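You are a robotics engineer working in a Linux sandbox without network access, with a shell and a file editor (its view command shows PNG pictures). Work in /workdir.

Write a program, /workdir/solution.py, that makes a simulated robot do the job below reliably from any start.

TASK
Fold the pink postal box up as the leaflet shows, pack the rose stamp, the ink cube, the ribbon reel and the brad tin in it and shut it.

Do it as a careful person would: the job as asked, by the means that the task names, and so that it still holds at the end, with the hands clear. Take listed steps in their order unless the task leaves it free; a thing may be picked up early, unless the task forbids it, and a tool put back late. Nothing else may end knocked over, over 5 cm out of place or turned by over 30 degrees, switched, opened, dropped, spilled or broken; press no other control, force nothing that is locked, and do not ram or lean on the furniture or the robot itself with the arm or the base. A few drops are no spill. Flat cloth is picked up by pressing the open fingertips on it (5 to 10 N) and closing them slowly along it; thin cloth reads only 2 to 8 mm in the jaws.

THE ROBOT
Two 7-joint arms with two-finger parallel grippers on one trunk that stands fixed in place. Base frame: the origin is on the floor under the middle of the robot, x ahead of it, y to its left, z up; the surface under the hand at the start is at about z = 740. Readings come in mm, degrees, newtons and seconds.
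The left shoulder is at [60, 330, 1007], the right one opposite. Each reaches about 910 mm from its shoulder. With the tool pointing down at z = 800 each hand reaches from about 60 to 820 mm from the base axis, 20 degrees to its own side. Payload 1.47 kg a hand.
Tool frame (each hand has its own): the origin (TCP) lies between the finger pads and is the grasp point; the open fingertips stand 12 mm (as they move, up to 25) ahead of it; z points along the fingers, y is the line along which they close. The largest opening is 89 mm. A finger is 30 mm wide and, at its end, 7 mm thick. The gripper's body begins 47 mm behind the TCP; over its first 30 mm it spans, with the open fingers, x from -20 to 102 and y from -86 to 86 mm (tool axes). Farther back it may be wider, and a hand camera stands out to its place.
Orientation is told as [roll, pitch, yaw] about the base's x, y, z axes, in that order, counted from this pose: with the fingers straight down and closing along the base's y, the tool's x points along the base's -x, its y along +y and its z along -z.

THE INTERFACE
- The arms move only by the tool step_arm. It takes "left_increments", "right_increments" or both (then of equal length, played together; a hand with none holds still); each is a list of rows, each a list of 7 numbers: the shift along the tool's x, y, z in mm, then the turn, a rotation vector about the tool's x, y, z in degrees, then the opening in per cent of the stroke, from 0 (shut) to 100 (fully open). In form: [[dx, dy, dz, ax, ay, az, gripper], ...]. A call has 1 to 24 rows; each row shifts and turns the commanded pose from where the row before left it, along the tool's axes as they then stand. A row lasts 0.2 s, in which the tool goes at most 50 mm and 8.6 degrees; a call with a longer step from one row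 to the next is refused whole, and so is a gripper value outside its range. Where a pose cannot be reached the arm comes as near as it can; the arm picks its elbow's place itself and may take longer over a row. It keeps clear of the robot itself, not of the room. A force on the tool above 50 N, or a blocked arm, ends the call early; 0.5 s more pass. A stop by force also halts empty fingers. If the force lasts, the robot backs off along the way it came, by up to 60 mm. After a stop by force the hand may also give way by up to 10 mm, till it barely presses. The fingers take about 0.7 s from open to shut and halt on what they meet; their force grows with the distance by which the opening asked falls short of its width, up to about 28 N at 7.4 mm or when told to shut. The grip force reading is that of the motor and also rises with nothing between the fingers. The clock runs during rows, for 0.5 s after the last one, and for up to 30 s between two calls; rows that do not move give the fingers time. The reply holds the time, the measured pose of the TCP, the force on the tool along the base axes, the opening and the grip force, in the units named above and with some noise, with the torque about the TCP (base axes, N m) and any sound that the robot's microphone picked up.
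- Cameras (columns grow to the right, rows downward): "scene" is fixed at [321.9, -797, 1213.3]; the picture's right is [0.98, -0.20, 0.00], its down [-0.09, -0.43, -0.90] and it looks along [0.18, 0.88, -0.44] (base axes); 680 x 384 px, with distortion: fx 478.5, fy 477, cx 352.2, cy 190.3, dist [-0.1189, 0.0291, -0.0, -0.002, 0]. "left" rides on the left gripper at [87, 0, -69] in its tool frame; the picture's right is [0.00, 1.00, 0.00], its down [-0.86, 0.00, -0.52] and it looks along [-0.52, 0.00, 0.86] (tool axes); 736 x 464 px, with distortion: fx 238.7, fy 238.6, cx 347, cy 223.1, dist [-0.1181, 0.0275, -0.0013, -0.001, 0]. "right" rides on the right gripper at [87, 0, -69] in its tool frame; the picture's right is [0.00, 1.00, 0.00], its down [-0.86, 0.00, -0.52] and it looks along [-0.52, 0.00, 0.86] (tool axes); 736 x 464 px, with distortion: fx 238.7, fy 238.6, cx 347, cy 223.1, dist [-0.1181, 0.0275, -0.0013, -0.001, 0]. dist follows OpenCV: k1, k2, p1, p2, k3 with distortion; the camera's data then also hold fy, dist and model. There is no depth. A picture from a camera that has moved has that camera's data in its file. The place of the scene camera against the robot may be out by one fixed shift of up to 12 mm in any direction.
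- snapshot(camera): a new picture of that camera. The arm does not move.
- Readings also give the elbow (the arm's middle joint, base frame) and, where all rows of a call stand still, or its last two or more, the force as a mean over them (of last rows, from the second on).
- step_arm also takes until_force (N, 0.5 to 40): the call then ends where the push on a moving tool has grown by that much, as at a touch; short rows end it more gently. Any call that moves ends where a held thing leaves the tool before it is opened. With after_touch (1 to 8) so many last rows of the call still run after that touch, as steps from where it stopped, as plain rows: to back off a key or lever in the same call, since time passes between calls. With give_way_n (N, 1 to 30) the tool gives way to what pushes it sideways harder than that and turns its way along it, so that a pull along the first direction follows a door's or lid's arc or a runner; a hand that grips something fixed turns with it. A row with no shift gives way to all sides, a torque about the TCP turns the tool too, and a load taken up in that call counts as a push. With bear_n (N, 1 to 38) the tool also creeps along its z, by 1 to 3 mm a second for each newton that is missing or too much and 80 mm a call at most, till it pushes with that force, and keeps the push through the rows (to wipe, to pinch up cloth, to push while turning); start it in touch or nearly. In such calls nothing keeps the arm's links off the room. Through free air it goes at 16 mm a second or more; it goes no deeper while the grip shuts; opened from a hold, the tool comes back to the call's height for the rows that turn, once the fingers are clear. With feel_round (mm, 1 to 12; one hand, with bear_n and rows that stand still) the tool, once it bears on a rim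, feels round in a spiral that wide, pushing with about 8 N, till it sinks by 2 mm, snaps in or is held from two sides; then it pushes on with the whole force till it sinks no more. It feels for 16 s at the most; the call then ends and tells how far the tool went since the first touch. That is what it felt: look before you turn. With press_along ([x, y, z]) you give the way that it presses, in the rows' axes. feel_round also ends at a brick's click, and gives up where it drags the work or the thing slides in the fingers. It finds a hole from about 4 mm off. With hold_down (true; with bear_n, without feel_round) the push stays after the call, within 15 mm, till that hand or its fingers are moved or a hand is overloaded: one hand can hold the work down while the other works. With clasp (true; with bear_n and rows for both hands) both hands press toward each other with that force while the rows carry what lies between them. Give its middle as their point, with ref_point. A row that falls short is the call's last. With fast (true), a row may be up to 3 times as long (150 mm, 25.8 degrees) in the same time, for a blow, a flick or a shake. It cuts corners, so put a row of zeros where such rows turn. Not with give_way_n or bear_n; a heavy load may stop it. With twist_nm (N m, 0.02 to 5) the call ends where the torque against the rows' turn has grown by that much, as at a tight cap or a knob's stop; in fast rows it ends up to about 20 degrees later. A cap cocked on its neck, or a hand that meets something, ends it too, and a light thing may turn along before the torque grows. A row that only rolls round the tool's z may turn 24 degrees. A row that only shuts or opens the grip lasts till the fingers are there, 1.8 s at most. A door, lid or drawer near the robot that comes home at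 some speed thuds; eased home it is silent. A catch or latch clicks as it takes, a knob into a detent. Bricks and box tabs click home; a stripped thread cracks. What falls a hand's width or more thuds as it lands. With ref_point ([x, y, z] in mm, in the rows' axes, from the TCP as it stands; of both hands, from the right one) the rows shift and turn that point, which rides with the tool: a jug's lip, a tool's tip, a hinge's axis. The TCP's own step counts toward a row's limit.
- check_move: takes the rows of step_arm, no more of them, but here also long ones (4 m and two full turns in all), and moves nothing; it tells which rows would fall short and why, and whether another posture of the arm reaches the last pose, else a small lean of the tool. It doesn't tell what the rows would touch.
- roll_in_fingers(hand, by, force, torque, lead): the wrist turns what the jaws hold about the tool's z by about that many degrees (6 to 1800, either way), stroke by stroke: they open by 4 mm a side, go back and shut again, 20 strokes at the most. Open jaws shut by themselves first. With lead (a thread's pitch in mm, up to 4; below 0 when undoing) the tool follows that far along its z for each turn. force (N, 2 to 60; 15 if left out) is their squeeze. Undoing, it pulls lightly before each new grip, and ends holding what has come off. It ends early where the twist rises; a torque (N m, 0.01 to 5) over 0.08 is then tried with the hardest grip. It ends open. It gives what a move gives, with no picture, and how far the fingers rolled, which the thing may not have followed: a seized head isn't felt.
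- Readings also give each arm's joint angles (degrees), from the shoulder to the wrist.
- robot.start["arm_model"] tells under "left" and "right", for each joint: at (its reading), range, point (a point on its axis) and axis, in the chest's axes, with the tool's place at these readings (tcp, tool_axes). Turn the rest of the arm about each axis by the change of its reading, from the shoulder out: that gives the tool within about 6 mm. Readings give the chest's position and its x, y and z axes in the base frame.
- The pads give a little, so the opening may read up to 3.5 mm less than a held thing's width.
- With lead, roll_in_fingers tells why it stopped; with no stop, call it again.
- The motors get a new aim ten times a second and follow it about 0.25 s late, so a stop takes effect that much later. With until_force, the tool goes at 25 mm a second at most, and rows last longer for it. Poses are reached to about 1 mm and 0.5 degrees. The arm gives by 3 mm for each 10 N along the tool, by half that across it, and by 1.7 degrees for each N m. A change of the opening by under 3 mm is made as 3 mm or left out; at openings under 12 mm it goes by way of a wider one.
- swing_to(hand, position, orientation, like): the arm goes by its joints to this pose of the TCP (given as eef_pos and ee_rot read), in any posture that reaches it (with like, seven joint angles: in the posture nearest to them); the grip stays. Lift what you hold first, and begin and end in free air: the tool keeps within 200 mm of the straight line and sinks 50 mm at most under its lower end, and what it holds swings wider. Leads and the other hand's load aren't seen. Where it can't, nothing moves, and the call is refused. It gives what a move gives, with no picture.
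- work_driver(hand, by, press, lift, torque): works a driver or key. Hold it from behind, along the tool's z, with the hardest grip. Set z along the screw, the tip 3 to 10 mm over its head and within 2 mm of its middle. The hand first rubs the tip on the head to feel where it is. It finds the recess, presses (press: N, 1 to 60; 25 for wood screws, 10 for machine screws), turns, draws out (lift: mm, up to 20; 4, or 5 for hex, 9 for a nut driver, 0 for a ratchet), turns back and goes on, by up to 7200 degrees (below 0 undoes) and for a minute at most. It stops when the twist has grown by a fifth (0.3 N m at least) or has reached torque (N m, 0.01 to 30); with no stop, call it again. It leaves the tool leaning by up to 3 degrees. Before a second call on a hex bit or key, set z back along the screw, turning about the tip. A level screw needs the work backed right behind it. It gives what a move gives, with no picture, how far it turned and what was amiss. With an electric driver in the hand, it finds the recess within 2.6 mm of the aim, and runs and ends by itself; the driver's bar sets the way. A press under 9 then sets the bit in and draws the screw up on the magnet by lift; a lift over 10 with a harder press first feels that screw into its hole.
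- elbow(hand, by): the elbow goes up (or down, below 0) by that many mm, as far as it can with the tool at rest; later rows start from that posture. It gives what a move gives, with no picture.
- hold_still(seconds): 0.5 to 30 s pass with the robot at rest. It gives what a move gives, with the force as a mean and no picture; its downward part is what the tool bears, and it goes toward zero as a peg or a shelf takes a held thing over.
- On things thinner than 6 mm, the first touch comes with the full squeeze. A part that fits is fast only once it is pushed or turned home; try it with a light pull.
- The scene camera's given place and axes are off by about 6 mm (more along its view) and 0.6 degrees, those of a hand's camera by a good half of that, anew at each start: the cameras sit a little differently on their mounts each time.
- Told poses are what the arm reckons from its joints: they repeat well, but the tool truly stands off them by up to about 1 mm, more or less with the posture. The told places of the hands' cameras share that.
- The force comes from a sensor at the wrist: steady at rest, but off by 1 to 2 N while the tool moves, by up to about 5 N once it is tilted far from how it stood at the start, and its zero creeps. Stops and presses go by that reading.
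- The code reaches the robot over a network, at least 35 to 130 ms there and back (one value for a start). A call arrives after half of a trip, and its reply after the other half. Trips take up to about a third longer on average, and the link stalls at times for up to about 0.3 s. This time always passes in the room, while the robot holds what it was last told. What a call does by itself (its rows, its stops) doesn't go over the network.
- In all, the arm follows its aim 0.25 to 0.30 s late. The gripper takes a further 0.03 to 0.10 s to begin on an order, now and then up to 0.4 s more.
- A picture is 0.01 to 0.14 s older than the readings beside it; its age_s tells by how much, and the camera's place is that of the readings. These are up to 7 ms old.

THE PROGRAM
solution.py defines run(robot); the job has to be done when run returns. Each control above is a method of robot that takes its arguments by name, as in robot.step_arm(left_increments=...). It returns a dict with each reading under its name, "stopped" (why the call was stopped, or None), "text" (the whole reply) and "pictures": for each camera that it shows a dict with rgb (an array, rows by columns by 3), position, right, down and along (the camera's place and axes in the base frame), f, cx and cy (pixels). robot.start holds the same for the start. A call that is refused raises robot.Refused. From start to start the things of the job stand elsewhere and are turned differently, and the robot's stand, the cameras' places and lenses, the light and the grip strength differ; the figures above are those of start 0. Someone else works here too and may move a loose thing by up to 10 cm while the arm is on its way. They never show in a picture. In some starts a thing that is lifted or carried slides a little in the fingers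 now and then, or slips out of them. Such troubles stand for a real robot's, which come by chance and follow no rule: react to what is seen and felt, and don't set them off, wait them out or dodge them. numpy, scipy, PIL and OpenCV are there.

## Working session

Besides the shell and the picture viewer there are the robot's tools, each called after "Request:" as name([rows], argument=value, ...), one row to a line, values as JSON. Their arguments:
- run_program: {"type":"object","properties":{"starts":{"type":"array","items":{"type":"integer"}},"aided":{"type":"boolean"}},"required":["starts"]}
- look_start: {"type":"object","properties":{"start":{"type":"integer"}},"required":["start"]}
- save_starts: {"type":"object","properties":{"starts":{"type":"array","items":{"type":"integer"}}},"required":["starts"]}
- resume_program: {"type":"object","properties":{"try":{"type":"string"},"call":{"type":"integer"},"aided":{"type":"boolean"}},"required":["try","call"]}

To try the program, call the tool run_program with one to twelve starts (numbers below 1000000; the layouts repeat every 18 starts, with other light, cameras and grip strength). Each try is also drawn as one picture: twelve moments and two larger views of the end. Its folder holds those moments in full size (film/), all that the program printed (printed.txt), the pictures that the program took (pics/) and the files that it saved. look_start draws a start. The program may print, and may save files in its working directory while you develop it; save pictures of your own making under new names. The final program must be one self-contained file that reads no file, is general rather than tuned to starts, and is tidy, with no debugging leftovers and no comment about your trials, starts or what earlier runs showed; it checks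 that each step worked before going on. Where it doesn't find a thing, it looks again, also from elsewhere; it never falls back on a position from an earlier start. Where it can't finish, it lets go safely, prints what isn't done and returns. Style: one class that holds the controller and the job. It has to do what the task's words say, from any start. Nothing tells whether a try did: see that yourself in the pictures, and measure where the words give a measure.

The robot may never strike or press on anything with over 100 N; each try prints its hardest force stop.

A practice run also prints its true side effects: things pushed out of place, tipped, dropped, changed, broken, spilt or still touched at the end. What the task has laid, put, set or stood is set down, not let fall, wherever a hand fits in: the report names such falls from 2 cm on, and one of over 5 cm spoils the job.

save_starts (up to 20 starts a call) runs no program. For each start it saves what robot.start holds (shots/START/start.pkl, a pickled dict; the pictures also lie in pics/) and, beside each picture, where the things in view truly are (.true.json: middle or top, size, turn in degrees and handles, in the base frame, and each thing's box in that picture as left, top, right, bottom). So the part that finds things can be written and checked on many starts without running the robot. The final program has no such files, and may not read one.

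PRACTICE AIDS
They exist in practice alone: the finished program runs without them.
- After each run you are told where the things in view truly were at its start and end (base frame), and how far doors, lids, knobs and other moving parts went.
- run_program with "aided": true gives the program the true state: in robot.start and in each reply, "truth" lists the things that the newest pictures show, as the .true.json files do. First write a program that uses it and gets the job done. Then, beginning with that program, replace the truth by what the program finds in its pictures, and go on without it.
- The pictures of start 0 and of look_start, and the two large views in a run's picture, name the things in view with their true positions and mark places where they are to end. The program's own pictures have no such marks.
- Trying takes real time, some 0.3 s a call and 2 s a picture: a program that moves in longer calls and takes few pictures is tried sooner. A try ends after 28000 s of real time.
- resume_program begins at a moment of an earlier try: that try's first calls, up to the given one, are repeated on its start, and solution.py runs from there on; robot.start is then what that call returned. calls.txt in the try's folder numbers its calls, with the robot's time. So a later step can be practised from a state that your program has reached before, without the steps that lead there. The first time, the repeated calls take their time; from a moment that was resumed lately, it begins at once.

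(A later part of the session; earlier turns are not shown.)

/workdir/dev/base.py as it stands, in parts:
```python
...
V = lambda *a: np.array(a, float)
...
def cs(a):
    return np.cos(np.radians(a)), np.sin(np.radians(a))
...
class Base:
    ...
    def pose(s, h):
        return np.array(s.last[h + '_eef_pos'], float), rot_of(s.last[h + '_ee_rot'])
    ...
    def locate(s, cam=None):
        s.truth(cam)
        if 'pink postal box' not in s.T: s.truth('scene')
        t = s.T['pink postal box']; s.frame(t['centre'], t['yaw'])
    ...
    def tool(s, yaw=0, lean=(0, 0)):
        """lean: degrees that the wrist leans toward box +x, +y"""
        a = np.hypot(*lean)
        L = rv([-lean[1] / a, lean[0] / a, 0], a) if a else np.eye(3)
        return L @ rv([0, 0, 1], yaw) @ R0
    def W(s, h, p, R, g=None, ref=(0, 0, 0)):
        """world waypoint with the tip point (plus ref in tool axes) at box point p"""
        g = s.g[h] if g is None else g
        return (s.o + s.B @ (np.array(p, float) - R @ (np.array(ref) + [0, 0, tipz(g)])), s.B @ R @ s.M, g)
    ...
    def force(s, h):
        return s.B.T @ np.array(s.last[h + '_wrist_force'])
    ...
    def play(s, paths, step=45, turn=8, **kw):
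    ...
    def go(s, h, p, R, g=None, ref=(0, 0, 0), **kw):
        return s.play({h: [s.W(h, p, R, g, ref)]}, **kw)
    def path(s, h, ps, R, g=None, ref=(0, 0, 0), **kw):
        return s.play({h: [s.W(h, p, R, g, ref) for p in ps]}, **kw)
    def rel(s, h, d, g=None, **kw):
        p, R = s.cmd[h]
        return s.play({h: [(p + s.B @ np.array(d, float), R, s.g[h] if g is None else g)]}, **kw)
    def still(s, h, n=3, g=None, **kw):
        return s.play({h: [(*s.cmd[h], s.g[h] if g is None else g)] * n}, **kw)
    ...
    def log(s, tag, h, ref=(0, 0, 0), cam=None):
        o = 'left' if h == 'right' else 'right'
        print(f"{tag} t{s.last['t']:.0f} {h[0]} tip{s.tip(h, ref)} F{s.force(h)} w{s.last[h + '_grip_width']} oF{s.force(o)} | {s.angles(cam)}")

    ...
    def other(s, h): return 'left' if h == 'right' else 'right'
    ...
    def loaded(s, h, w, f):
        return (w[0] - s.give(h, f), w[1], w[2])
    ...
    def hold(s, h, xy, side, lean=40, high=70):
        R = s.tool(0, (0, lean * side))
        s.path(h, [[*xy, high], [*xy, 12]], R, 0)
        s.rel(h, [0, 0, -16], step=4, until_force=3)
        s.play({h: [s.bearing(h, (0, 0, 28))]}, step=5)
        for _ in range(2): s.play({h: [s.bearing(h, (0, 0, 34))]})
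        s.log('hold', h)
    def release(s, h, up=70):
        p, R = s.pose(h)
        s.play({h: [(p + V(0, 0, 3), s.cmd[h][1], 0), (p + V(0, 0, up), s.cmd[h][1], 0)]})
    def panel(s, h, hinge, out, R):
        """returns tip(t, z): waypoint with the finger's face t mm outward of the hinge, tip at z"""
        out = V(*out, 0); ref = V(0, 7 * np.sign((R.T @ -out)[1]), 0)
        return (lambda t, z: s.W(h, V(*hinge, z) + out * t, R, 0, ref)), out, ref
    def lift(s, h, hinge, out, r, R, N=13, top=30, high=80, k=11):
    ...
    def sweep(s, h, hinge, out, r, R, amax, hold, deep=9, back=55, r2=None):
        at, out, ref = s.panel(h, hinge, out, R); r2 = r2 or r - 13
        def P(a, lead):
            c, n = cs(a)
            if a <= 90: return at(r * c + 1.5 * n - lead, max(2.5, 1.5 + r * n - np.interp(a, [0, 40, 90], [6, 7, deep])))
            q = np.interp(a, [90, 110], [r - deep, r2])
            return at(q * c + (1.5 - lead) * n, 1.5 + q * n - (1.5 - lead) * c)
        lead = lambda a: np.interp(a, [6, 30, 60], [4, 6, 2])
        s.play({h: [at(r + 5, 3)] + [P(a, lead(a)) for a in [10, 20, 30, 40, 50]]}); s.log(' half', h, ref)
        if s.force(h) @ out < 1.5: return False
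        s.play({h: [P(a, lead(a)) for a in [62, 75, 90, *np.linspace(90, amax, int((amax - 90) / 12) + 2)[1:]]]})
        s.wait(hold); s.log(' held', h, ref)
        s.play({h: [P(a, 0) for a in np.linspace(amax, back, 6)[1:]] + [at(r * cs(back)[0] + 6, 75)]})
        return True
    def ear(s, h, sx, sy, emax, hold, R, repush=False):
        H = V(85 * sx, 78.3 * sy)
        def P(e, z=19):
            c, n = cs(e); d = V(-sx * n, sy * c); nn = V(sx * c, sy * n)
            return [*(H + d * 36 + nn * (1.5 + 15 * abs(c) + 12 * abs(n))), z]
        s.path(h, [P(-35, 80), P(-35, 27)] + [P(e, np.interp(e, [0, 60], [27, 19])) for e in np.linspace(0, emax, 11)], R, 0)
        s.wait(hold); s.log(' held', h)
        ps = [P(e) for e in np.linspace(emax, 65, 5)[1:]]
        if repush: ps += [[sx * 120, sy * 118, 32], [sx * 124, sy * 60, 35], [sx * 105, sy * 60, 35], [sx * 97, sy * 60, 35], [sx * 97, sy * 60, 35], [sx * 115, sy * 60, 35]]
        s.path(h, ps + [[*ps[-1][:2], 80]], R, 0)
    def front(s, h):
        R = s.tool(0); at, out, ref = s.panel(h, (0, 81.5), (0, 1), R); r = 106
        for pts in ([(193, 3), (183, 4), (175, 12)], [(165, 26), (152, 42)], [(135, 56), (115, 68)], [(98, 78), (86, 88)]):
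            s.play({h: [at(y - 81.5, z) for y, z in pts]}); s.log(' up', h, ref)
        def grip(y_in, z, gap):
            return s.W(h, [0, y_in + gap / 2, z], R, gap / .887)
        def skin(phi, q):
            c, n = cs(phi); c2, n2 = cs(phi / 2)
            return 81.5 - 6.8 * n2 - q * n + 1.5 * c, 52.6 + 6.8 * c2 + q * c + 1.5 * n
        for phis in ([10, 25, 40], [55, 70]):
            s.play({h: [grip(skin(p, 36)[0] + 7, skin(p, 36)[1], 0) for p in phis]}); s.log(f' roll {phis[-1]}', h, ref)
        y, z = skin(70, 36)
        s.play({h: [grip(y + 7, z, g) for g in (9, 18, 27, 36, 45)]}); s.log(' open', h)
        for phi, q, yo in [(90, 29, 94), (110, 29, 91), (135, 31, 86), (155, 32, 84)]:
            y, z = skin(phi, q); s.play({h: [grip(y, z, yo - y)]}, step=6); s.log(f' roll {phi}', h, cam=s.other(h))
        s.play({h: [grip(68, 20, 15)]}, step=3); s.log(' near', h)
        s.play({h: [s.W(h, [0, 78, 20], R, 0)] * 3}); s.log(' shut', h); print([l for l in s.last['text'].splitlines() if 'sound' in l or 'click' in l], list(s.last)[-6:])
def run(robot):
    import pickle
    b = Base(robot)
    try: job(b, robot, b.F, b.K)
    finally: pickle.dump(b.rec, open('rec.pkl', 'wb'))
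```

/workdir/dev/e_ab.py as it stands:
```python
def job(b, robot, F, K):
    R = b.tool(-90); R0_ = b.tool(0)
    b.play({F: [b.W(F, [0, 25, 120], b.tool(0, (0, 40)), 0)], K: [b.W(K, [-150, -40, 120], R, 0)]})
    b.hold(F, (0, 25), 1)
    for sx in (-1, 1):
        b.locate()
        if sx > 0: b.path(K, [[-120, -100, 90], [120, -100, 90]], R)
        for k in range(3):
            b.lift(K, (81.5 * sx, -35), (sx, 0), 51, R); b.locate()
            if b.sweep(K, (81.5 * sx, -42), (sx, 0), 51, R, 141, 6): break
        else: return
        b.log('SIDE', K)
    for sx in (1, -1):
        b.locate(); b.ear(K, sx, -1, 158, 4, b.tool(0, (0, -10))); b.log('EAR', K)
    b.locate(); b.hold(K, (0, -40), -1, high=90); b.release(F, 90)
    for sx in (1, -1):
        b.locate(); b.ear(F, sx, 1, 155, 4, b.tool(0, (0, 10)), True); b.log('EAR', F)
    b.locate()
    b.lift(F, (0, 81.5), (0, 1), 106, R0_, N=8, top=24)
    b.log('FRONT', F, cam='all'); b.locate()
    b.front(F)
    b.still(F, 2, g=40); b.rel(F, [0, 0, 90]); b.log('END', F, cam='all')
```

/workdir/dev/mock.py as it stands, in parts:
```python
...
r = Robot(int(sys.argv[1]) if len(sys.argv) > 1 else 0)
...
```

```bash
cd /workdir && cut -c1-200 runs/028_start0/printed.txt | head -8; ls runs/028_start0/pics; cat runs/028_start0/calls.txt | tail -32 | tr '\n' ';'
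```

```text
 edge z-0.2 t51.7 z-0.4 [-0.5  7.3  5.3]
 lift t120 l tip[ -0.7 164.9  41.4] F[-3.1 10.   9.4] w0.0 oF[ 0.9 -3.5 33.6] | iw=43 lbe=88 lfe=85 ls=72 rbe=88 rfe=83 rs=80 wt=13 box 438,-5,741 -164 t0
FRONT t121 l tip[ -0.9 201.1   6.9] F[ 0.1 -0.1  0.5] w0.0 oF[-0.7 -1.  33.6] | iw=16 lbe=88 lfe=85 ls=72 rbe=88 rfe=83 rs=80 wt=1 box 438,-5,741 -164 t0
 up t122 l tip[ -0.1 186.4  10.1] F[-1.1 24.9  9.8] w0.0 oF[-2.7 -8.6 34.8] | iw=24 lbe=87 lfe=85 ls=72 rbe=88 rfe=83 rs=80 box 440,-9,741 -164 t0
 up t123 l tip[  0.4 152.1  42.5] F[-0.2  3.6  2.4] w0.0 oF[ -3.3 -10.1  36. ] | fw=7 iw=54 lbe=87 lfe=85 ls=72 rbe=88 rfe=83 rs=80 wt=16 box 440,-10,741 -165 t0
 up t124 l tip[ -0.  115.6  67.8] F[-1.   2.9  1.6] w0.0 oF[-2.9 -8.8 35.3] | fw=35 iw=60 lbe=87 lfe=85 ls=72 rbe=88 rfe=83 rs=80 wt=15 box 440,-10,741 -165 t0
 up t125 l tip[-0.1 85.5 88. ] F[-0.9  1.7  0.4] w0.0 oF[-3.2 -9.2 35.8] | fw=62 iw=47 lbe=87 lfe=85 ls=72 rbe=88 rfe=83 rs=80 wt=11 box 440,-10,741 -165 t0
 roll 40 t126 l tip[-0.1 56.3 87.9] F[-0.3  1.5  1.8] w0.0 oF[-2.9 -8.8 35.3] | fw=73 iw=54 lbe=87 lfe=85 ls=72 rbe=88 rfe=86 rs=80 wt=12 box 440,-10,741 -165 t0
068_left.json
068_left.png
085_right.json
085_right.png
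088_right.json
088_right.png
090_right.json
090_right.png
092_right.json
092_right.png
098_left.json
098_left.png
099_right.json
099_right.png
100_scene.json
100_scene.png
46 107.9 s step_arm;47 108.9 s step_arm;48 110.9 s step_arm;49 111.0 s snapshot;50 113.7 s step_arm;51 114.8 s step_arm;52 115.8 s step_arm;53 117.1 s step_arm;54 119.5 s step_arm;55 120.8 s step_arm;56 122.0 s step_arm;57 123.0 s step_arm;58 124.0 s step_arm;59 125.0 s step_arm;60 126.2 s step_arm;61 127.2 s step_arm;62 128.8 s step_arm;63 130.0 s step_arm;64 130.1 s snapshot;65 131.1 s step_arm;66 131.1 s snapshot;67 132.9 s step_arm;68 132.9 s snapshot;69 133.9 s step_arm;70 134.0 s snapshot;71 136.3 s step_arm;72 137.4 s step_arm;73 139.4 s step_arm;74 140.4 s step_arm;75 140.5 s snapshot;76 140.6 s snapshot;77 140.6 s snapshot;
```

View /workdir/runs/028_start0/film.png

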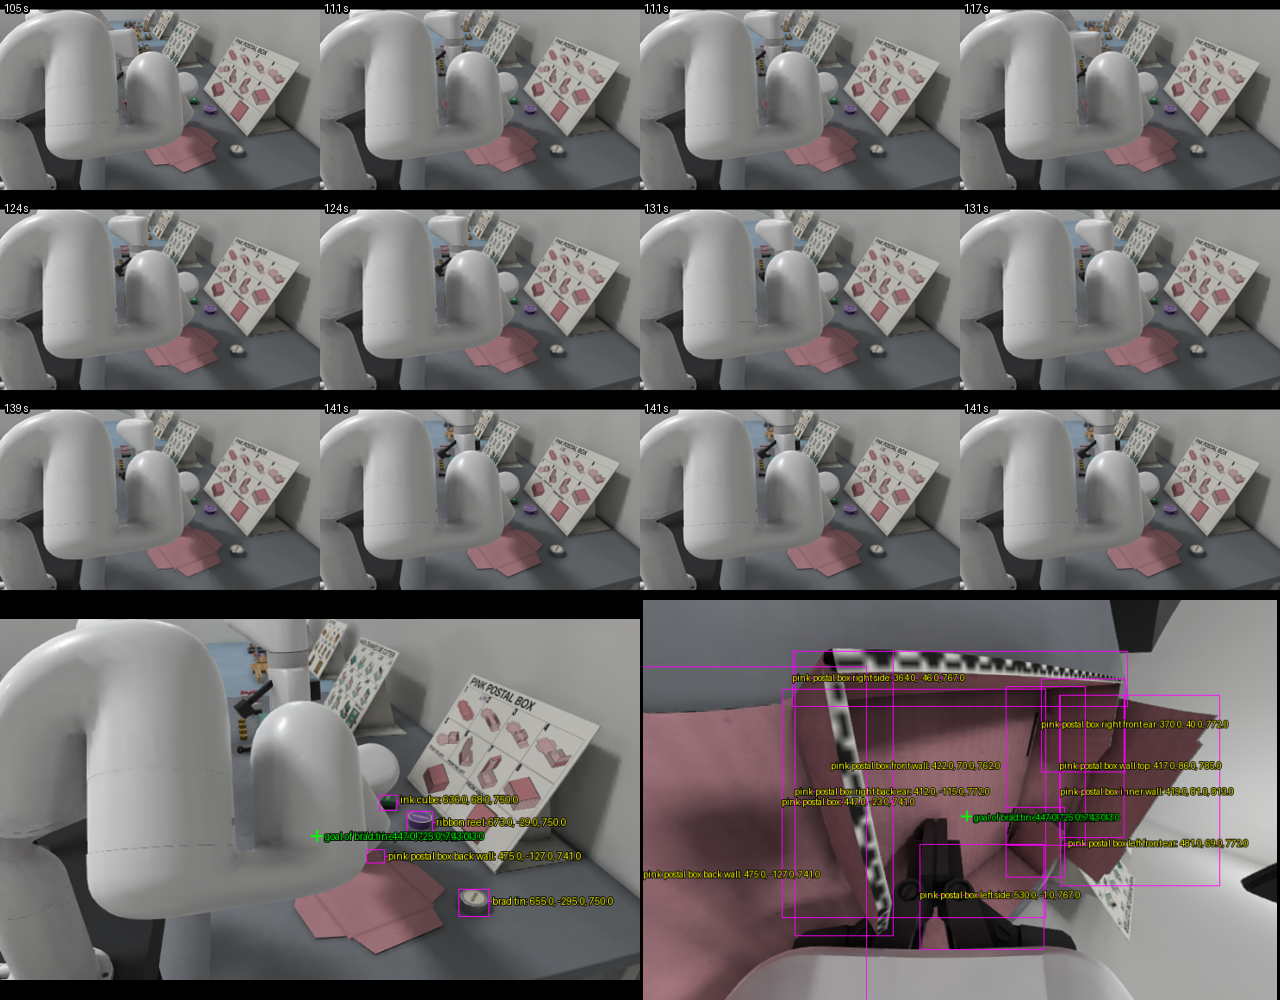

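```bash
cd /workdir
python3 - <<'EOF'
s = open('dev/base.py').read()
a = s.index("    def front(s, h):"); b = s.index("def run(robot)")
s = s[:a] + '''    def front(s, h):
        R = s.tool(0); at, out, ref = s.panel(h, (0, 81.5), (0, 1), R)
        s.play({h: [at(y - 81.5, z) for y, z in [(191, 5), (182, 11), (177, 18), (172, 25), (165, 33), (152, 43), (135, 54), (115, 64), (98, 76), (84, 88)]]}); s.log(' up', h, ref)
        def grip(y_in, z, gap):
            return s.W(h, [0, y_in + gap / 2, z], R, gap / .887)
        def skin(phi, q):
            c, n = cs(phi)
            return 80 - q * n + 1.5 * c, 59 + q * c + 1.5 * n
        for phis in ([25, 45], [60, 75]):
            s.play({h: [grip(skin(p, 38)[0] + 7, skin(p, 38)[1], 0) for p in phis]}); s.log(f' roll {phis[-1]}', h, ref)
        y, z = skin(75, 38)
        s.play({h: [grip(y + 7, z, g) for g in (9, 18, 27, 36, 45)]}); s.log(' open', h)
        for phi, q, yo in [(95, 33, 95), (115, 33, 92), (135, 34, 86), (155, 35, 84)]:
            y, z = skin(phi, q); s.play({h: [grip(y, z, yo - y)]}, step=6); s.log(f' roll {phi}', h)
            if s.force(h)[2] > 22: return
        s.play({h: [grip(68, 22, 15)]}, step=3); s.log(' near', h)
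        s.play({h: [s.W(h, [0, 78, 20], R, 0)] * 3}); s.log(' shut', h); print([k for k in s.last if k not in s.r.start], s.last['text'][:200])
''' + s[b:]
s = s.replace("for a in np.linspace(amax, back, 6)[1:]] + [at(r * cs(back)[0] + 6, 75)]", "for a in [*np.linspace(amax, 105, 4)[1:], 98, 92, 86, 80, 70]] + [at(r * cs(70)[0] + 6, 75)]")
s = s.replace("""        if repush: ps += [[sx * 120, sy * 118, 32], [sx * 124, sy * 60, 35], [sx * 105, sy * 60, 35], [sx * 97, sy * 60, 35], [sx * 97, sy * 60, 35], [sx * 115, sy * 60, 35]]
""", """        if repush: ps += [[sx * 120, sy * 118, 32], [sx * 122, sy * 60, 38]] + [[sx * x, sy * 60, 38] for x in (106, 99, 95, 95, 99, 103, 112)]
""")
open('dev/base.py', 'w').write(s)
EOF
cat > dev/e.py <<'EOF'
def job(b, robot, F, K):
    c = b.T['pink postal box']['centre']; amax = {439: 152, 452: 160}.get(round(c[0]), 168)
    R = b.tool(-90); R0_ = b.tool(0)
    b.play({F: [b.W(F, [0, 25, 120], b.tool(0, (0, 40)), 0)], K: [b.W(K, [-150, -40, 120], R, 0)]})
    b.hold(F, (0, 25), 1)
    for sx in (-1, 1):
        b.locate()
        if sx > 0: b.path(K, [[-120, -100, 90], [120, -100, 90]], R)
        for k in range(3):
            b.lift(K, (81.5 * sx, -35), (sx, 0), 51, R); b.locate()
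            if b.sweep(K, (81.5 * sx, -48), (sx, 0), 51, R, amax, 5): break
        else: return
        b.log('SIDE', K)
    for sx in (1, -1):
        b.locate(); b.ear(K, sx, -1, 160, 4, b.tool(0, (0, -10))); b.log('EAR', K)
    b.locate(); b.hold(K, (0, -40), -1, high=90); b.release(F, 90)
    for sx in (1, -1):
        b.locate(); b.ear(F, sx, 1, 155, 4, b.tool(0, (0, 10)), True); b.log('EAR', F)
    b.go(F, [-100, 130, 100], R0_); b.go(F, [0, 190, 80], R0_)
    b.locate(F)
    b.lift(F, (0, 136), (0, 1), 51.5, R0_, N=13, top=53, k=5.5)
    b.log('FRONT', F); b.locate()
    b.front(F)
    b.still(F, 2, g=40); b.rel(F, [0, 0, 90]); b.log('END', F, cam='all')
EOF
cat dev/base.py dev/e.py > solution.py && python3 dev/mock.py 0
```

```text
mock ok 75 calls 141 s; last: END t141 l tip[ -0.   78.  110.1] F[ 4.1 -7.4  6. ] w35.4800
```

Request:
run_program(starts=[0,5,17], aided=true)

```text
start 0: the program ran to its end; ended at 135 s after 68 calls; force stops 0; side effects: kit box is still touched; picture: runs/029_start0/film.png
truly, at the start (base frame, mm): pink postal box middle [439.0, -4.0, 741.0], turned -164.0 degrees; rose stamp middle [595.0, 272.0, 750.0], turned 115.0 degrees; pink postal box inside top [440.0, -6.0, 743.0], turned -164.0 degrees; ink cube middle [636.0, 68.0, 750.0], turned -111.0 degrees; ribbon reel middle [673.0, -29.0, 750.0], turned 141.0 degrees; brad tin middle [655.0, -295.0, 750.0], turned -135.0 degrees; pink postal box back wall middle [469.0, -107.0, 741.0], turned to -0.0 degrees (shut 90.0, open 0.0); pink postal box right back ear middle [366.0, -137.0, 741.0], turned to 0.0 degrees (shut 90.0, open 0.0); pink postal box lid middle [498.0, -205.0, 741.0], turned to 0.0 degrees (shut 90.0, open 0.0); pink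 postal box right lid wing middle [406.0, -235.0, 741.0], turned to 0.0 degrees (shut 90.0, open 0.0); pink postal box inner wall middle [393.0, 154.0, 741.0], turned to -0.0 degrees (shut 90.0, open 0.0); pink postal box left back ear middle [572.0, -77.0, 741.0], turned to 0.0 degrees (shut 90.0, open 0.0); pink postal box right side middle [336.0, -34.0, 741.0], turned to -0.0 degrees (shut 90.0, open 0.0); pink postal box wall top middle [401.0, 126.0, 741.0], turned to -0.0 degrees (shut 90.0, open 0.0); pink postal box left front ear middle [511.0, 129.0, 741.0], turned to -0.0 degrees (shut 90.0, open 0.0); pink postal box left lid wing middle [592.0, -181.0, 741.0], turned to 0.0 degrees (shut 90.0, open 0.0)
truly, at the end (base frame, mm): pink postal box middle [439.0, -8.0, 741.0], turned -164.0 degrees; rose stamp middle [595.0, 272.0, 750.0], turned 115.0 degrees; pink postal box inside top [439.0, -9.0, 743.0], turned -164.0 degrees; ink cube middle [636.0, 68.0, 750.0], turned -111.0 degrees; ribbon reel middle [673.0, -29.0, 750.0], turned 141.0 degrees; brad tin middle [655.0, -295.0, 750.0], turned -135.0 degrees; pink postal box back wall middle [467.0, -111.0, 742.0], turned to 0.4 degrees (shut 90.0, open 0.0); pink postal box right back ear middle [406.0, -98.0, 769.0], turned to 89.4 degrees (shut 90.0, open 0.0); pink postal box left back ear middle [514.0, -68.0, 770.0], turned to 90.3 degrees (shut 90.0, open 0.0); pink postal box inner wall middle [413.0, 85.0, 802.0], turned to 73.6 degrees (shut 90.0, open 0.0); pink postal box wall top middle [408.0, 104.0, 784.0], turned to 18.5 degrees (shut 90.0, open 0.0); pink postal box right side middle [358.0, -30.0, 767.0], turned to 84.9 degrees (shut 90.0, open 0.0); pink postal box left side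 middle [521.0, 15.0, 767.0], turned to 82.2 degrees (shut 90.0, open 0.0); pink postal box front wall middle [412.0, 87.0, 761.0], turned to 50.2 degrees (shut 90.0, open 0.0); pink postal box left front ear middle [471.0, 84.0, 771.0], turned to 86.4 degrees (shut 90.0, open 0.0); pink postal box right front ear middle [365.0, 54.0, 770.0], turned to 87.6 degrees (shut 90.0, open 0.0)
truly, parts that move: pink postal box back wall turns from 90 (shut) to 0 (open) degrees: -0 at the start, -0 to 0.4 on the way, 0.4 at the end; pink postal box right back ear turns from 90 (shut) to 0 (open) degrees: 0 at the start, -26.2 to 155.6 on the way, 89.4 at the end; pink postal box lid turns from 90 (shut) to 0 (open) degrees: 0 at the start, -0.3 to 0 on the way, -0.3 at the end; pink postal box right lid wing turns from 90 (shut) to 0 (open) degrees: 0 at the start, 0 to 0 on the way, 0 at the end; pink postal box inner wall turns from 90 (shut) to 0 (open) degrees: -0 at the start, -0 to 134.9 on the way, 73.6 at the end; pink postal box left back ear turns from 90 (shut) to 0 (open) degrees: 0 at the start, -13.1 to 155.1 on the way, 90.3 at the end; pink postal box right side turns from 90 (shut) to 0 (open) degrees: -0 at the start, -0 to 145.7 on the way, 84.9 at the end; pink postal box wall top turns from 90 (shut) to 0 (open) degrees: -0 at the start, -0.5 to 38.4 on the way, 18.5 at the end
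0.1  0.3  0.5] w0.0 oF[ 0.1  0.9 33.7] | lbe=90 lfe=86 ls=82 rbe=89 rfe=88 rs=85 box 438,-5,741 -164 t0
 edge z-0.2 t51.3 z-0.2 [-1.2  9.1  8.9]
 lift t118 l tip[ -0.3 165.3  40.1] F[-3.1 11.6 11.1] w0.0 oF[-0.1 -4.6 32.1] | iw=45 lbe=90 lfe=86 ls=82 rbe=89 rfe=88 rs=85 wt=10 box 438,-5,741 -164 t0
FRONT t119 l tip[ -0.4 200.5   5.9] F[0.2 0.3 0.1] w0.0 oF[ 0.4 -0.6 33.3] | iw=17 lbe=90 lfe=86 ls=82 rbe=89 rfe=88 rs=85 box 438,-5,741 -164 t0
 up t122 l tip[-0.7 83.9 87. ] F[-0.2  1.5  0.4] w0.0 oF[-1.1 -4.9 34.7] | fw=57 iw=59 lbe=90 lfe=86 ls=82 rbe=89 rfe=88 rs=85 wt=8 box 439,-8,741 -165 t0
 roll 45 t123 l tip[ 0.1 53.2 86.1] F[-0.7  1.3  1.8] w0.0 oF[-1.3 -4.7 35.1] | fw=73 iw=62 lbe=90 lfe=86 ls=82 rbe=89 rfe=88 rs=85 wt=9 box 439,-8,741 -165 t0
 roll 75 t124 l tip[-0.5 43.5 69.8] F[0.2 0.9 2.3] w0.0 oF[-0.5 -4.4 34.7] | fw=74 iw=80 lbe=90 lfe=86 ls=82 rbe=89 rfe=88 rs=85 wt=12 box 439,-8,741 -165 t0
 open t125 l tip[-0.  72.2 70.1] F[-0.2  0.2  2.6] w45.6 oF[-0.4 -4.6 34.8] | fw=76 iw=80 lbe=90 lfe=87 ls=82 rbe=89 rfe=88 rs=85 wt=11 box 439,-8,741 -165 t0
 roll 95 t127 l tip[-0.2 70.8 57.5] F[0.2 0.4 2.7] w48.4 oF[-0.9 -4.3 34.9] | fw=77 iw=94 lbe=90 lfe=87 ls=82 rbe=89 rfe=88 rs=85 wt=11 box 439,-8,741 -165 t0
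 roll 115 t128 l tip[-0.  68.2 47.6] F[-0.2 -2.   5. ] w43.1 oF[-0.9 -4.5 35. ] | fw=80 iw=105 lbe=90 lfe=88 ls=86 rbe=89 rfe=88 rs=86 wt=10 box 439,-8,741 -165 t0
 roll 135 t129 l tip[-0.1 69.1 37. ] F[ 0.9 -0.5  4.1] w31.6 oF[-0.7 -4.6 34.7] | fw=87 iw=123 lbe=90 lfe=89 ls=88 rbe=89 rfe=89 rs=88 wt=10 box 439,-8,741 -165 t0
 roll 155 t130 l tip[ 0.2 70.  30.7] F[-0.7 -4.   7.8] w21.1 oF[-0.7 -4.4 34.8] | fw=90 iw=135 lbe=90 lfe=90 ls=88 rbe=89 rfe=90 rs=88 wt=14 box 439,-8,741 -165 t0
 near t131 l tip[ 0.2 71.1 28.5] F[-3.4 -0.1 16.7] w18.3 oF[-0.2 -4.3 34.3] | fw=90 iw=132 lbe=90 lfe=90 ls=88 rbe=89 rfe=90 rs=88 wt=23 box 439,-8,741 -165 t0
 shut t132 l tip[ 0.1 73.1 25.7] F[-1.5 -2.8 14.1] w14.3 oF[-0.1 -4.1 34.3] | fw=90 iw=128 lbe=90 lfe=90 ls=89 rbe=89 rfe=90 rs=89 wt=38 box 439,-8,741 -165 t0
['left_mean force', 'right_mean force', "left joints allow a turn about the tool's z of"] t: 132.1
left_eef_pos: [417.8, 65.3, 790.7]
left_ee_rot: [-0.2, -0.4, 15.7]
left_wrist_force: [-0.7, -3.1, 14.1]
left_mean force: [-0.99, -3.57, 15.2]
left_moment: [0.05, 0.01, -0.1]
left_grip_width: 
END t135 l tip[  0.3  77.8 108.5] F[-0.2  0.4  0.5] w35.3 oF[-0.1 -3.7 34.4] | fw=50 iw=74 lbe=90 lfe=86 ls=82 rbe=89 rfe=88 rs=85 wt=18 box 439,-8,741 -164 t0

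start 5: the program ran to its end; ended at 140 s after 67 calls; force stops 0; side effects: kit box is still touched; picture: runs/029_start5/film.png
truly, at the start (base frame, mm): pink postal box middle [452.0, 7.0, 741.0], turned -178.0 degrees; rose stamp middle [657.0, 87.0, 750.0], turned -90.0 degrees; pink postal box inside top [453.0, 6.0, 743.0], turned -178.0 degrees; ink cube middle [667.0, -120.0, 750.0], turned -166.0 degrees; ribbon reel middle [646.0, -192.0, 750.0], turned -149.0 degrees; brad tin middle [603.0, -330.0, 750.0], turned -7.0 degrees; pink postal box lid flap middle [465.0, -299.0, 741.0], turned to 0.0 degrees (shut 90.0, open 0.0); pink postal box inner wall middle [446.0, 172.0, 741.0], turned to -0.0 degrees (shut 90.0, open 0.0); pink postal box wall top middle [447.0, 143.0, 741.0], turned to -0.0 degrees (shut 90.0, open 0.0); pink postal box left lid wing middle [557.0, -201.0, 741.0], turned to 0.0 degrees (shut 90.0, open 0.0); pink postal box lid middle [461.0, -202.0, 741.0], turned to 0.0 degrees (shut 90.0, open 0.0); pink postal box front wall middle [448.0, 114.0, 741.0], turned to -0.0 degrees (shut 90.0, open 0.0); feed table middle [454.0, 330.0, 765.0], turned -90.0 degrees; pink postal box right front ear middle [341.0, 110.0, 741.0], turned to -0.0 degrees (shut 90.0, open 0.0); pink postal box left front ear middle [555.0, 119.0, 741.0], turned to -0.0 degrees (shut 90.0, open 0.0); pink postal box right lid wing middle [364.0, -209.0, 741.0], turned to 0.0 degrees (shut 90.0, open 0.0)
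truly, at the end (base frame, mm): pink postal box middle [454.0, 7.0, 741.0], turned -178.0 degrees; rose stamp middle [657.0, 87.0, 750.0], turned -90.0 degrees; pink postal box inside top [454.0, 5.0, 743.0], turned -178.0 degrees; ink cube middle [667.0, -120.0, 750.0], turned -166.0 degrees; ribbon reel middle [646.0, -192.0, 750.0], turned -149.0 degrees; brad tin middle [603.0, -330.0, 750.0], turned -7.0 degrees; pink postal box back wall middle [458.0, -101.0, 742.0], turned to 0.4 degrees (shut 90.0, open 0.0); pink postal box right back ear middle [403.0, -72.0, 767.0], turned to 92.4 degrees (shut 90.0, open 0.0); pink postal box left back ear middle [512.0, -70.0, 769.0], turned to 89.0 degrees (shut 90.0, open 0.0); pink postal box right side middle [372.0, 4.0, 767.0], turned to 89.2 degrees (shut 90.0, open 0.0); pink postal box left side middle [537.0, 10.0, 767.0], turned to 85.2 degrees (shut 90.0, open 0.0); pink postal box left front ear middle [505.0, 88.0, 769.0], turned to 87.2 degrees (shut 90.0, open 0.0); pink postal box right front ear middle [398.0, 83.0, 767.0], turned to 88.7 degrees (shut 90.0, open 0.0); pink postal box front wall middle [450.0, 114.0, 745.0], turned to 7.0 degrees (shut 90.0, open 0.0); pink postal box inner wall middle [448.0, 164.0, 766.0], turned to 37.5 degrees (shut 90.0, open 0.0); pink postal box wall top middle [449.0, 142.0, 748.0], turned to -0.1 degrees (shut 90.0, open 0.0)
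truly, parts that move: pink postal box lid flap turns from 90 (shut) to 0 (open) degrees: 0 at the start, 0 to 0 on the way, 0 at the end; pink postal box inner wall turns from 90 (shut) to 0 (open) degrees: -0 at the start, -0 to 43.1 on the way, 37.5 at the end; pink postal box wall top turns from 90 (shut) to 0 (open) degrees: -0 at the start, -0.1 to 12.5 on the way, -0.1 at the end; pink postal box left lid wing turns from 90 (shut) to 0 (open) degrees: 0 at the start, 0 to 0 on the way, 0 at the end; pink postal box lid turns from 90 (shut) to 0 (open) degrees: 0 at the start, -0.3 to 0 on the way, -0.3 at the end; pink postal box front wall turns from 90 (shut) to 0 (open) degrees: -0 at the start, -0.1 to 7 on the way, 7 at the end; pink postal box right front ear turns from 90 (shut) to 0 (open) degrees: -0 at the start, -53.3 to 153.8 on the way, 88.7 at the end; pink postal box left front ear turns from 90 (shut) to 0 (open) degrees: -0 at the start, -27.7 to 151.5 on the way, 87.2 at the end
31.4] | lbe=89 lfe=87 ls=85 rbe=92 rfe=154 rs=83 box 453,8,741 -178 t0
EAR t113 l tip[-112.4   58.7   79.2] F[ 0.4  0.4 -0.9] w0.0 oF[ 1.1  2.2 31.3] | lbe=89 lfe=87 ls=85 rbe=92 rfe=89 rs=89 box 453,8,741 -178 t0
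 edge z-0.2 t51.3 z-0.1 [1.2 7.1 3.4]
 lift t122 l tip[ -0.2 164.8  40.8] F[-0.3 10.   8.9] w0.0 oF[ 1.1 -4.  33. ] | iw=43 lbe=89 lfe=87 ls=85 rbe=92 rfe=89 rs=89 wt=12 box 453,8,741 -178 t0
FRONT t124 l tip[ -0.  201.    6.2] F[ 0.2 -0.   0. ] w0.0 oF[-1.3 -1.  34.7] | iw=16 lbe=89 lfe=87 ls=85 rbe=92 rs=89 box 453,8,741 -178 t0
 up t126 l tip[-0.7 82.4 87.5] F[ 0.1 -0.3 -0.1] w0.0 oF[-1.6 -3.2 35.6] | fw=7 iw=38 lbe=89 lfe=87 ls=85 rbe=92 rfe=89 rs=89 box 454,6,741 -178 t0
 roll 45 t127 l tip[-0.3 52.9 86.4] F[0.4 0.1 0.5] w0.0 oF[-1.2 -2.5 34.7] | fw=7 iw=38 lbe=89 lfe=87 ls=85 rbe=92 rfe=89 rs=89 box 454,6,741 -178 t0
 roll 75 t128 l tip[-0.8 42.7 69.6] F[0.  0.  0.1] w0.0 oF[-1.7 -3.1 35.2] | fw=7 iw=38 lbe=89 lfe=87 ls=85 rbe=92 rfe=89 rs=89 box 454,6,741 -178 t0
 open t130 l tip[-0.2 73.1 69.6] F[ 0.1 -0.4  0. ] w45.6 oF[-1.6 -3.3 35.3] | fw=7 iw=38 lbe=89 lfe=87 ls=85 rbe=92 rfe=89 rs=89 box 454,7,741 -178 t0
 roll 95 t131 l tip[-0.4 69.9 57.1] F[-0.  -0.3  0.4] w48.4 oF[-1.8 -3.2 35.6] | fw=7 iw=38 lbe=89 lfe=87 ls=85 rbe=92 rfe=89 rs=89 box 454,7,741 -178 t0
 roll 115 t132 l tip[-0.8 70.  45.9] F[ 0.1 -0.1  0.1] w42.3 oF[-1.6 -2.8 35.1] | fw=7 iw=38 lbe=89 lfe=87 ls=85 rbe=92 rfe=89 rs=89 box 454,7,741 -178 t0
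 roll 135 t133 l tip[-0.1 70.2 35.5] F[ 0.3 -0.1  0.2] w31.6 oF[-1.6 -2.9 35.1] | fw=7 iw=38 lbe=89 lfe=87 ls=85 rbe=92 rfe=89 rs=89 box 454,7,741 -178 t0
 roll 155 t134 l tip[-0.6 73.4 27.2] F[0. 0. 0.] w20.4 oF[-1.5 -2.9 35.1] | fw=7 iw=38 lbe=89 lfe=87 ls=85 rbe=92 rfe=89 rs=89 box 454,7,741 -178 t0
 near t136 l tip[-0.  74.1 20.9] F[0.2 0.1 0.2] w15.7 oF[-1.6 -2.9 35.3] | fw=7 iw=38 lbe=89 lfe=87 ls=85 rbe=92 rfe=89 rs=89 box 454,7,741 -178 t0
 shut t137 l tip[ 0.  77.4 19.4] F[ 0.2 -0.1  0.2] w0.0 oF[-1.5 -2.8 35.1] | fw=7 iw=38 lbe=89 lfe=87 ls=85 rbe=92 rfe=89 rs=89 box 454,7,741 -178 t0
['left_mean force', 'right_mean force', "left joints allow a turn about the tool's z of"] t: 136.9
left_eef_pos: [450.2, 85.4, 783.9]
left_ee_rot: [-0.1, -0.3, 1.9]
left_wrist_force: [0.2, -0.1, 0.2]
left_mean force: [0.25, -0.07, 0.04]
left_moment: [0.03, 0.03, -0.01]
left_grip_width: 0.0
END t140 l tip[ -0.1  77.1 110.3] F[ 0.   0.1 -0.3] w36.1 oF[-1.5 -2.9 35.3] | fw=7 iw=38 lbe=89 lfe=87 ls=85 rbe=92 rfe=89 rs=89 box 454,7,741 -178 t0

start 17: the program ran to its end; ended at 142 s after 69 calls; force stops 0; side effects: kit box is still touched; picture: runs/029_start17/film.png
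truly, at the start (base frame, mm): pink postal box middle [414.0, 24.0, 741.0], turned -171.0 degrees; rose stamp middle [601.0, -68.0, 750.0], turned 28.0 degrees; pink postal box inside top [415.0, 23.0, 743.0], turned -171.0 degrees; ink cube middle [623.0, 87.0, 750.0], turned 8.0 degrees; ribbon reel middle [641.0, -158.0, 750.0], turned 55.0 degrees; brad tin middle [613.0, -347.0, 750.0], turned 116.0 degrees; pink postal box lid flap middle [464.0, -278.0, 741.0], turned to 0.0 degrees (shut 90.0, open 0.0); pink postal box lid middle [448.0, -182.0, 741.0], turned to 0.0 degrees (shut 90.0, open 0.0); pink postal box right lid wing middle [353.0, -201.0, 741.0], turned to 0.0 degrees (shut 90.0, open 0.0); pink postal box front wall middle [397.0, 130.0, 741.0], turned to -0.0 degrees (shut 90.0, open 0.0); pink postal box wall top middle [393.0, 159.0, 741.0], turned to -0.0 degrees (shut 90.0, open 0.0); pink postal box inner wall middle [388.0, 187.0, 741.0], turned to -0.0 degrees (shut 90.0, open 0.0); pink postal box left lid wing middle [544.0, -170.0, 741.0], turned to 0.0 degrees (shut 90.0, open 0.0); pink postal box right front ear middle [292.0, 113.0, 741.0], turned to -0.0 degrees (shut 90.0, open 0.0); pink postal box back wall middle [432.0, -82.0, 741.0], turned to -0.0 degrees (shut 90.0, open 0.0); pink postal box left front ear middle [503.0, 148.0, 741.0], turned to -0.0 degrees (shut 90.0, open 0.0)
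truly, at the end (base frame, mm): pink postal box middle [415.0, 21.0, 741.0], turned -171.0 degrees; rose stamp middle [601.0, -68.0, 750.0], turned 28.0 degrees; pink postal box inside top [416.0, 20.0, 743.0], turned -171.0 degrees; ink cube middle [623.0, 87.0, 750.0], turned 8.0 degrees; ribbon reel middle [641.0, -158.0, 750.0], turned 55.0 degrees; brad tin middle [613.0, -347.0, 750.0], turned 116.0 degrees; pink postal box back wall middle [432.0, -85.0, 742.0], turned to 0.5 degrees (shut 90.0, open 0.0); pink postal box right back ear middle [376.0, -63.0, 766.0], turned to 91.1 degrees (shut 90.0, open 0.0); pink postal box left back ear middle [481.0, -47.0, 768.0], turned to 90.6 degrees (shut 90.0, open 0.0); pink postal box inner wall middle [401.0, 117.0, 802.0], turned to 75.4 degrees (shut 90.0, open 0.0); pink postal box wall top middle [398.0, 135.0, 784.0], turned to 17.5 degrees (shut 90.0, open 0.0); pink postal box right side middle [336.0, 9.0, 767.0], turned to 91.8 degrees (shut 90.0, open 0.0); pink postal box left side middle [497.0, 34.0, 767.0], turned to 87.3 degrees (shut 90.0, open 0.0); pink postal box front wall middle [400.0, 118.0, 761.0], turned to 50.5 degrees (shut 90.0, open 0.0); pink postal box left front ear middle [456.0, 108.0, 768.0], turned to 87.7 degrees (shut 90.0, open 0.0); pink postal box right front ear middle [353.0, 91.0, 766.0], turned to 89.3 degrees (shut 90.0, open 0.0)
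truly, parts that move: pink postal box lid flap turns from 90 (shut) to 0 (open) degrees: 0 at the start, 0 to 0 on the way, 0 at the end; pink postal box lid turns from 90 (shut) to 0 (open) degrees: 0 at the start, -0.3 to 0 on the way, -0.3 at the end; pink postal box right lid wing turns from 90 (shut) to 0 (open) degrees: 0 at the start, 0 to 0 on the way, 0 at the end; pink postal box front wall turns from 90 (shut) to 0 (open) degrees: -0 at the start, -0.1 to 90.6 on the way, 50.5 at the end; pink postal box wall top turns from 90 (shut) to 0 (open) degrees: -0 at the start, -0.2 to 34 on the way, 17.5 at the end; pink postal box inner wall turns from 90 (shut) to 0 (open) degrees: -0 at the start, -0 to 138.4 on the way, 75.4 at the end; pink postal box left lid wing turns from 90 (shut) to 0 (open) degrees: 0 at the start, 0 to 0 on the way, -0 at the end; pink postal box right front ear turns from 90 (shut) to 0 (open) degrees: -0 at the start, -73 to 154.6 on the way, 89.3 at the end
[-0.  -0.2 -0.1] w0.0 oF[ 0.4  1.  32.8] | lbe=91 lfe=88 ls=87 rbe=91 rfe=89 rs=92 box 414,24,741 -171 t0
 edge z-0.4 t51.7 z-0.1 [-0.6  9.1 10.1]
 lift t123 l tip[  0.9 165.2  40.8] F[-0.1 10.2  9. ] w0.0 oF[ 1.7 -3.8 31.9] | iw=43 lbe=91 lfe=88 ls=87 rbe=91 rfe=89 rs=92 wt=12 box 414,24,741 -171 t0
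FRONT t124 l tip[  0.3 201.    6. ] F[ 0.3  0.4 -0.1] w0.0 oF[-1.3 -1.2 36.3] | iw=17 lbe=91 lfe=88 ls=87 rbe=91 rfe=89 rs=92 box 414,24,741 -171 t0
 up t127 l tip[-0.8 83.3 87.5] F[0.4 1.7 1. ] w0.0 oF[-2.8 -6.7 37.9] | fw=58 iw=56 lbe=91 lfe=88 ls=87 rbe=91 rfe=89 rs=92 wt=9 box 415,21,741 -171 t0
 roll 45 t128 l tip[-0.2 53.2 86.1] F[-0.5  1.1  1.8] w0.0 oF[-2.3 -6.3 37.5] | fw=73 iw=61 lbe=91 lfe=88 ls=87 rbe=91 rfe=89 rs=92 wt=10 box 415,21,741 -171 t0
 roll 75 t129 l tip[-0.2 43.  70.4] F[0.3 0.6 2.5] w0.0 oF[-2.4 -6.1 37.6] | fw=74 iw=78 lbe=91 lfe=88 ls=87 rbe=91 rfe=89 rs=92 wt=13 box 415,21,741 -171 t0
 open t130 l tip[-0.1 72.6 69.9] F[-0.2  0.5  2. ] w44.8 oF[-2.1 -5.8 36.9] | fw=75 iw=80 lbe=91 lfe=88 ls=87 rbe=91 rfe=89 rs=92 wt=12 box 415,21,741 -171 t0
 roll 95 t132 l tip[-0.2 70.6 57.2] F[0.  0.3 2. ] w47.7 oF[-2.4 -6.3 37.6] | fw=77 iw=94 lbe=91 lfe=88 ls=87 rbe=91 rfe=89 rs=92 wt=12 box 415,21,741 -171 t0
 roll 115 t133 l tip[-0.2 70.3 46.8] F[0.7 0.5 3.1] w42.9 oF[-2.2 -6.3 37.6] | fw=78 iw=107 lbe=91 lfe=88 ls=87 rbe=91 rfe=89 rs=92 wt=11 box 415,21,741 -171 t0
 roll 135 t134 l tip[-0.4 69.3 36.1] F[ 0.6 -1.   2.9] w31.4 oF[-2.2 -5.9 37.7] | fw=86 iw=124 lbe=91 lfe=89 ls=89 rbe=91 rfe=90 rs=92 wt=11 box 415,21,741 -171 t0
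 roll 155 t135 l tip[-0.1 70.5 29.2] F[-0.  -2.8  5. ] w20.8 oF[-2.1 -5.8 37.7] | fw=90 iw=138 lbe=91 lfe=90 ls=90 rbe=91 rfe=90 rs=92 wt=12 box 415,21,741 -171 t0
 near t136 l tip[ 0.1 71.2 27.5] F[-4.8 -0.8 16. ] w17.9 oF[-1.7 -5.5 37.1] | fw=90 iw=136 lbe=91 lfe=90 ls=90 rbe=91 rfe=90 rs=92 wt=21 box 415,21,741 -171 t0
 shut t137 l tip[ 0.  72.8 25.1] F[-3.6 -2.6 15.4] w14.7 oF[-1.7 -5.4 37. ] | fw=91 iw=132 lbe=91 lfe=90 ls=90 rbe=91 rfe=90 rs=92 wt=34 box 415,21,741 -171 t0
['left_mean force', 'right_mean force', "left joints allow a turn about the tool's z of"] t: 137.3
left_eef_pos: [402.6, 95.9, 790.1]
left_ee_rot: [-0.1, -0.1, 8.7]
left_wrist_force: [-3.2, -3.1, 15.4]
left_mean force: [-3.52, -3.2, 16.67]
left_moment: [0.03, 0.14, 0.03]
left_grip_width: 1
END t141 l tip[  0.   77.2 109.5] F[ 0.6 -0.3  0.1] w35.2 oF[-0.8 -3.9 37.1] | fw=50 iw=75 lbe=91 lfe=88 ls=87 rbe=91 rfe=89 rs=92 wt=18 box 415,21,741 -171 t0
```

```bash
cd /workdir
tail -26 runs/029_start0/calls.txt | tr '\n' ';'
python3 - <<'EOF'
s = open('dev/base.py').read()
a = s.index("    def front(s, h):"); b = s.index("def run(robot)")
s = s[:a] + '''    def front(s, h, x=30):
        R = s.tool(0); at, out, ref = s.panel(h, (x, 0), (0, 1), R); o = s.other(h); Z = V(0, 0, 1)
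        s.play({h: [at(y, z) for y, z in [(191, 5), (183, 12), (178, 19), (173, 25), (166, 31), (158, 24), (151, 12), (146, 3.5)]]}); s.log(' curl', h, ref)
        def arc(a, N):
            c, n = cs(a)
            return s.loaded(h, at(81.5 + 58.5 * c, 3 + 58 * n - np.interp(a, [0, 20, 50], [0, 3, 12])), out * N - Z * 2)
        s.play({h: [arc(0, 7), arc(0, 11)] + [arc(a, N) for a, N in [(8, 11), (16, 11), (25, 9), (35, 6), (47, 4)]]}); s.log(' half', h, ref)
        s.play({h: [at(y, z) for y, z in [(108, 40), (95, 44), (83, 45)]]}); s.log(' up', h, ref)
        s.play({h: [at(y, z) for y, z in [(81, 55), (79, 60), (75, 63), (73, 62)]]}); s.log(' over', h, ref)
        for y, z, f in [(73, 60.5, V(0, 5, 12)), (72, 60, V(0, 7, 22)), (71, 58.5, V(0, 8, 30)), (70, 56.5, V(0, 7, 35)), (69, 55, V(0, 5, 38))]:
            s.play({h: [s.loaded(h, at(y, z), f)] * 2}); s.log(' press', h, ref)
        Rk = s.tool(0, (0, -40)); p, _ = s.pose(o); s.play({o: [(p + Z * 25, s.cmd[o][1], 0)]})
        def skin(phi, q):
            c, n = cs(phi)
            return [-x, 75 - q * n + 1.5 * c, 53.5 + q * c + 1.5 * n]
        kref = V(0, 7, 0)
        s.path(o, [[-x, -10, 50], [-x, 25, 62], skin(100, 40)], Rk, 0, kref); s.log(' k', o, kref)
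        for phi in (125, 150, 165, 180, 188):
            s.path(o, [skin(phi, 40)], Rk, 0, kref, step=6); s.log(f' tuck {phi}', o, kref); print([(k, s.last[k]) for k in s.last if k not in s.r.start and 'mean' not in k and 'allow' not in k])
        s.path(o, [[-x, 50, 30], [-x, 0, 100]], Rk, 0, kref); s.release(h)
''' + s[b:]
open('dev/base.py', 'w').write(s)
EOF
cp dev/e.py dev/e_ab.py
cat > dev/e.py <<'EOF'
def job(b, robot, F, K):
    b.locate(F)
    b.front(F)
    b.log('END', F, cam='all')
EOF
cat dev/base.py dev/e.py > solution.py && python3 dev/mock.py 0
```

```text
43 100.2 s step_arm;44 104.8 s hold_still;45 109.0 s step_arm;46 110.0 s step_arm;47 111.2 s step_arm;48 111.2 s snapshot;49 113.2 s step_arm;50 114.4 s step_arm;51 115.6 s step_arm;52 118.0 s step_arm;53 119.1 s step_arm;54 121.8 s step_arm;55 122.8 s step_arm;56 123.8 s step_arm;57 125.4 s step_arm;58 126.6 s step_arm;59 127.7 s step_arm;60 128.7 s step_arm;61 129.7 s step_arm;62 130.9 s step_arm;63 132.1 s step_arm;64 134.1 s step_arm;65 135.1 s step_arm;66 135.2 s snapshot;67 135.2 s snapshot;68 135.3 s snapshot;mock ok 18 calls 22 s; last: END t22 l tip[ 21.6  87.6 105.2] F[7.4 4.1 6. ] w0.0 oF[-4.1
```

```bash
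cd /workdir && sed -i 's/p, _ = s.pose(o); s.play({o: \[(p + Z \* 25, s.cmd\[o\]\[1\], 0)\]})/s.rel(o, [0, 0, 40]); s.sync(o)/' dev/base.py && cat dev/base.py dev/e.py > solution.py && python3 dev/mock.py 0
```

```text
mock ok 19 calls 23 s; last: END t23 l tip[ 21.6  87.6 105.2] F[-7.4 -4.1 -6. ] w0.0 oF[-
```

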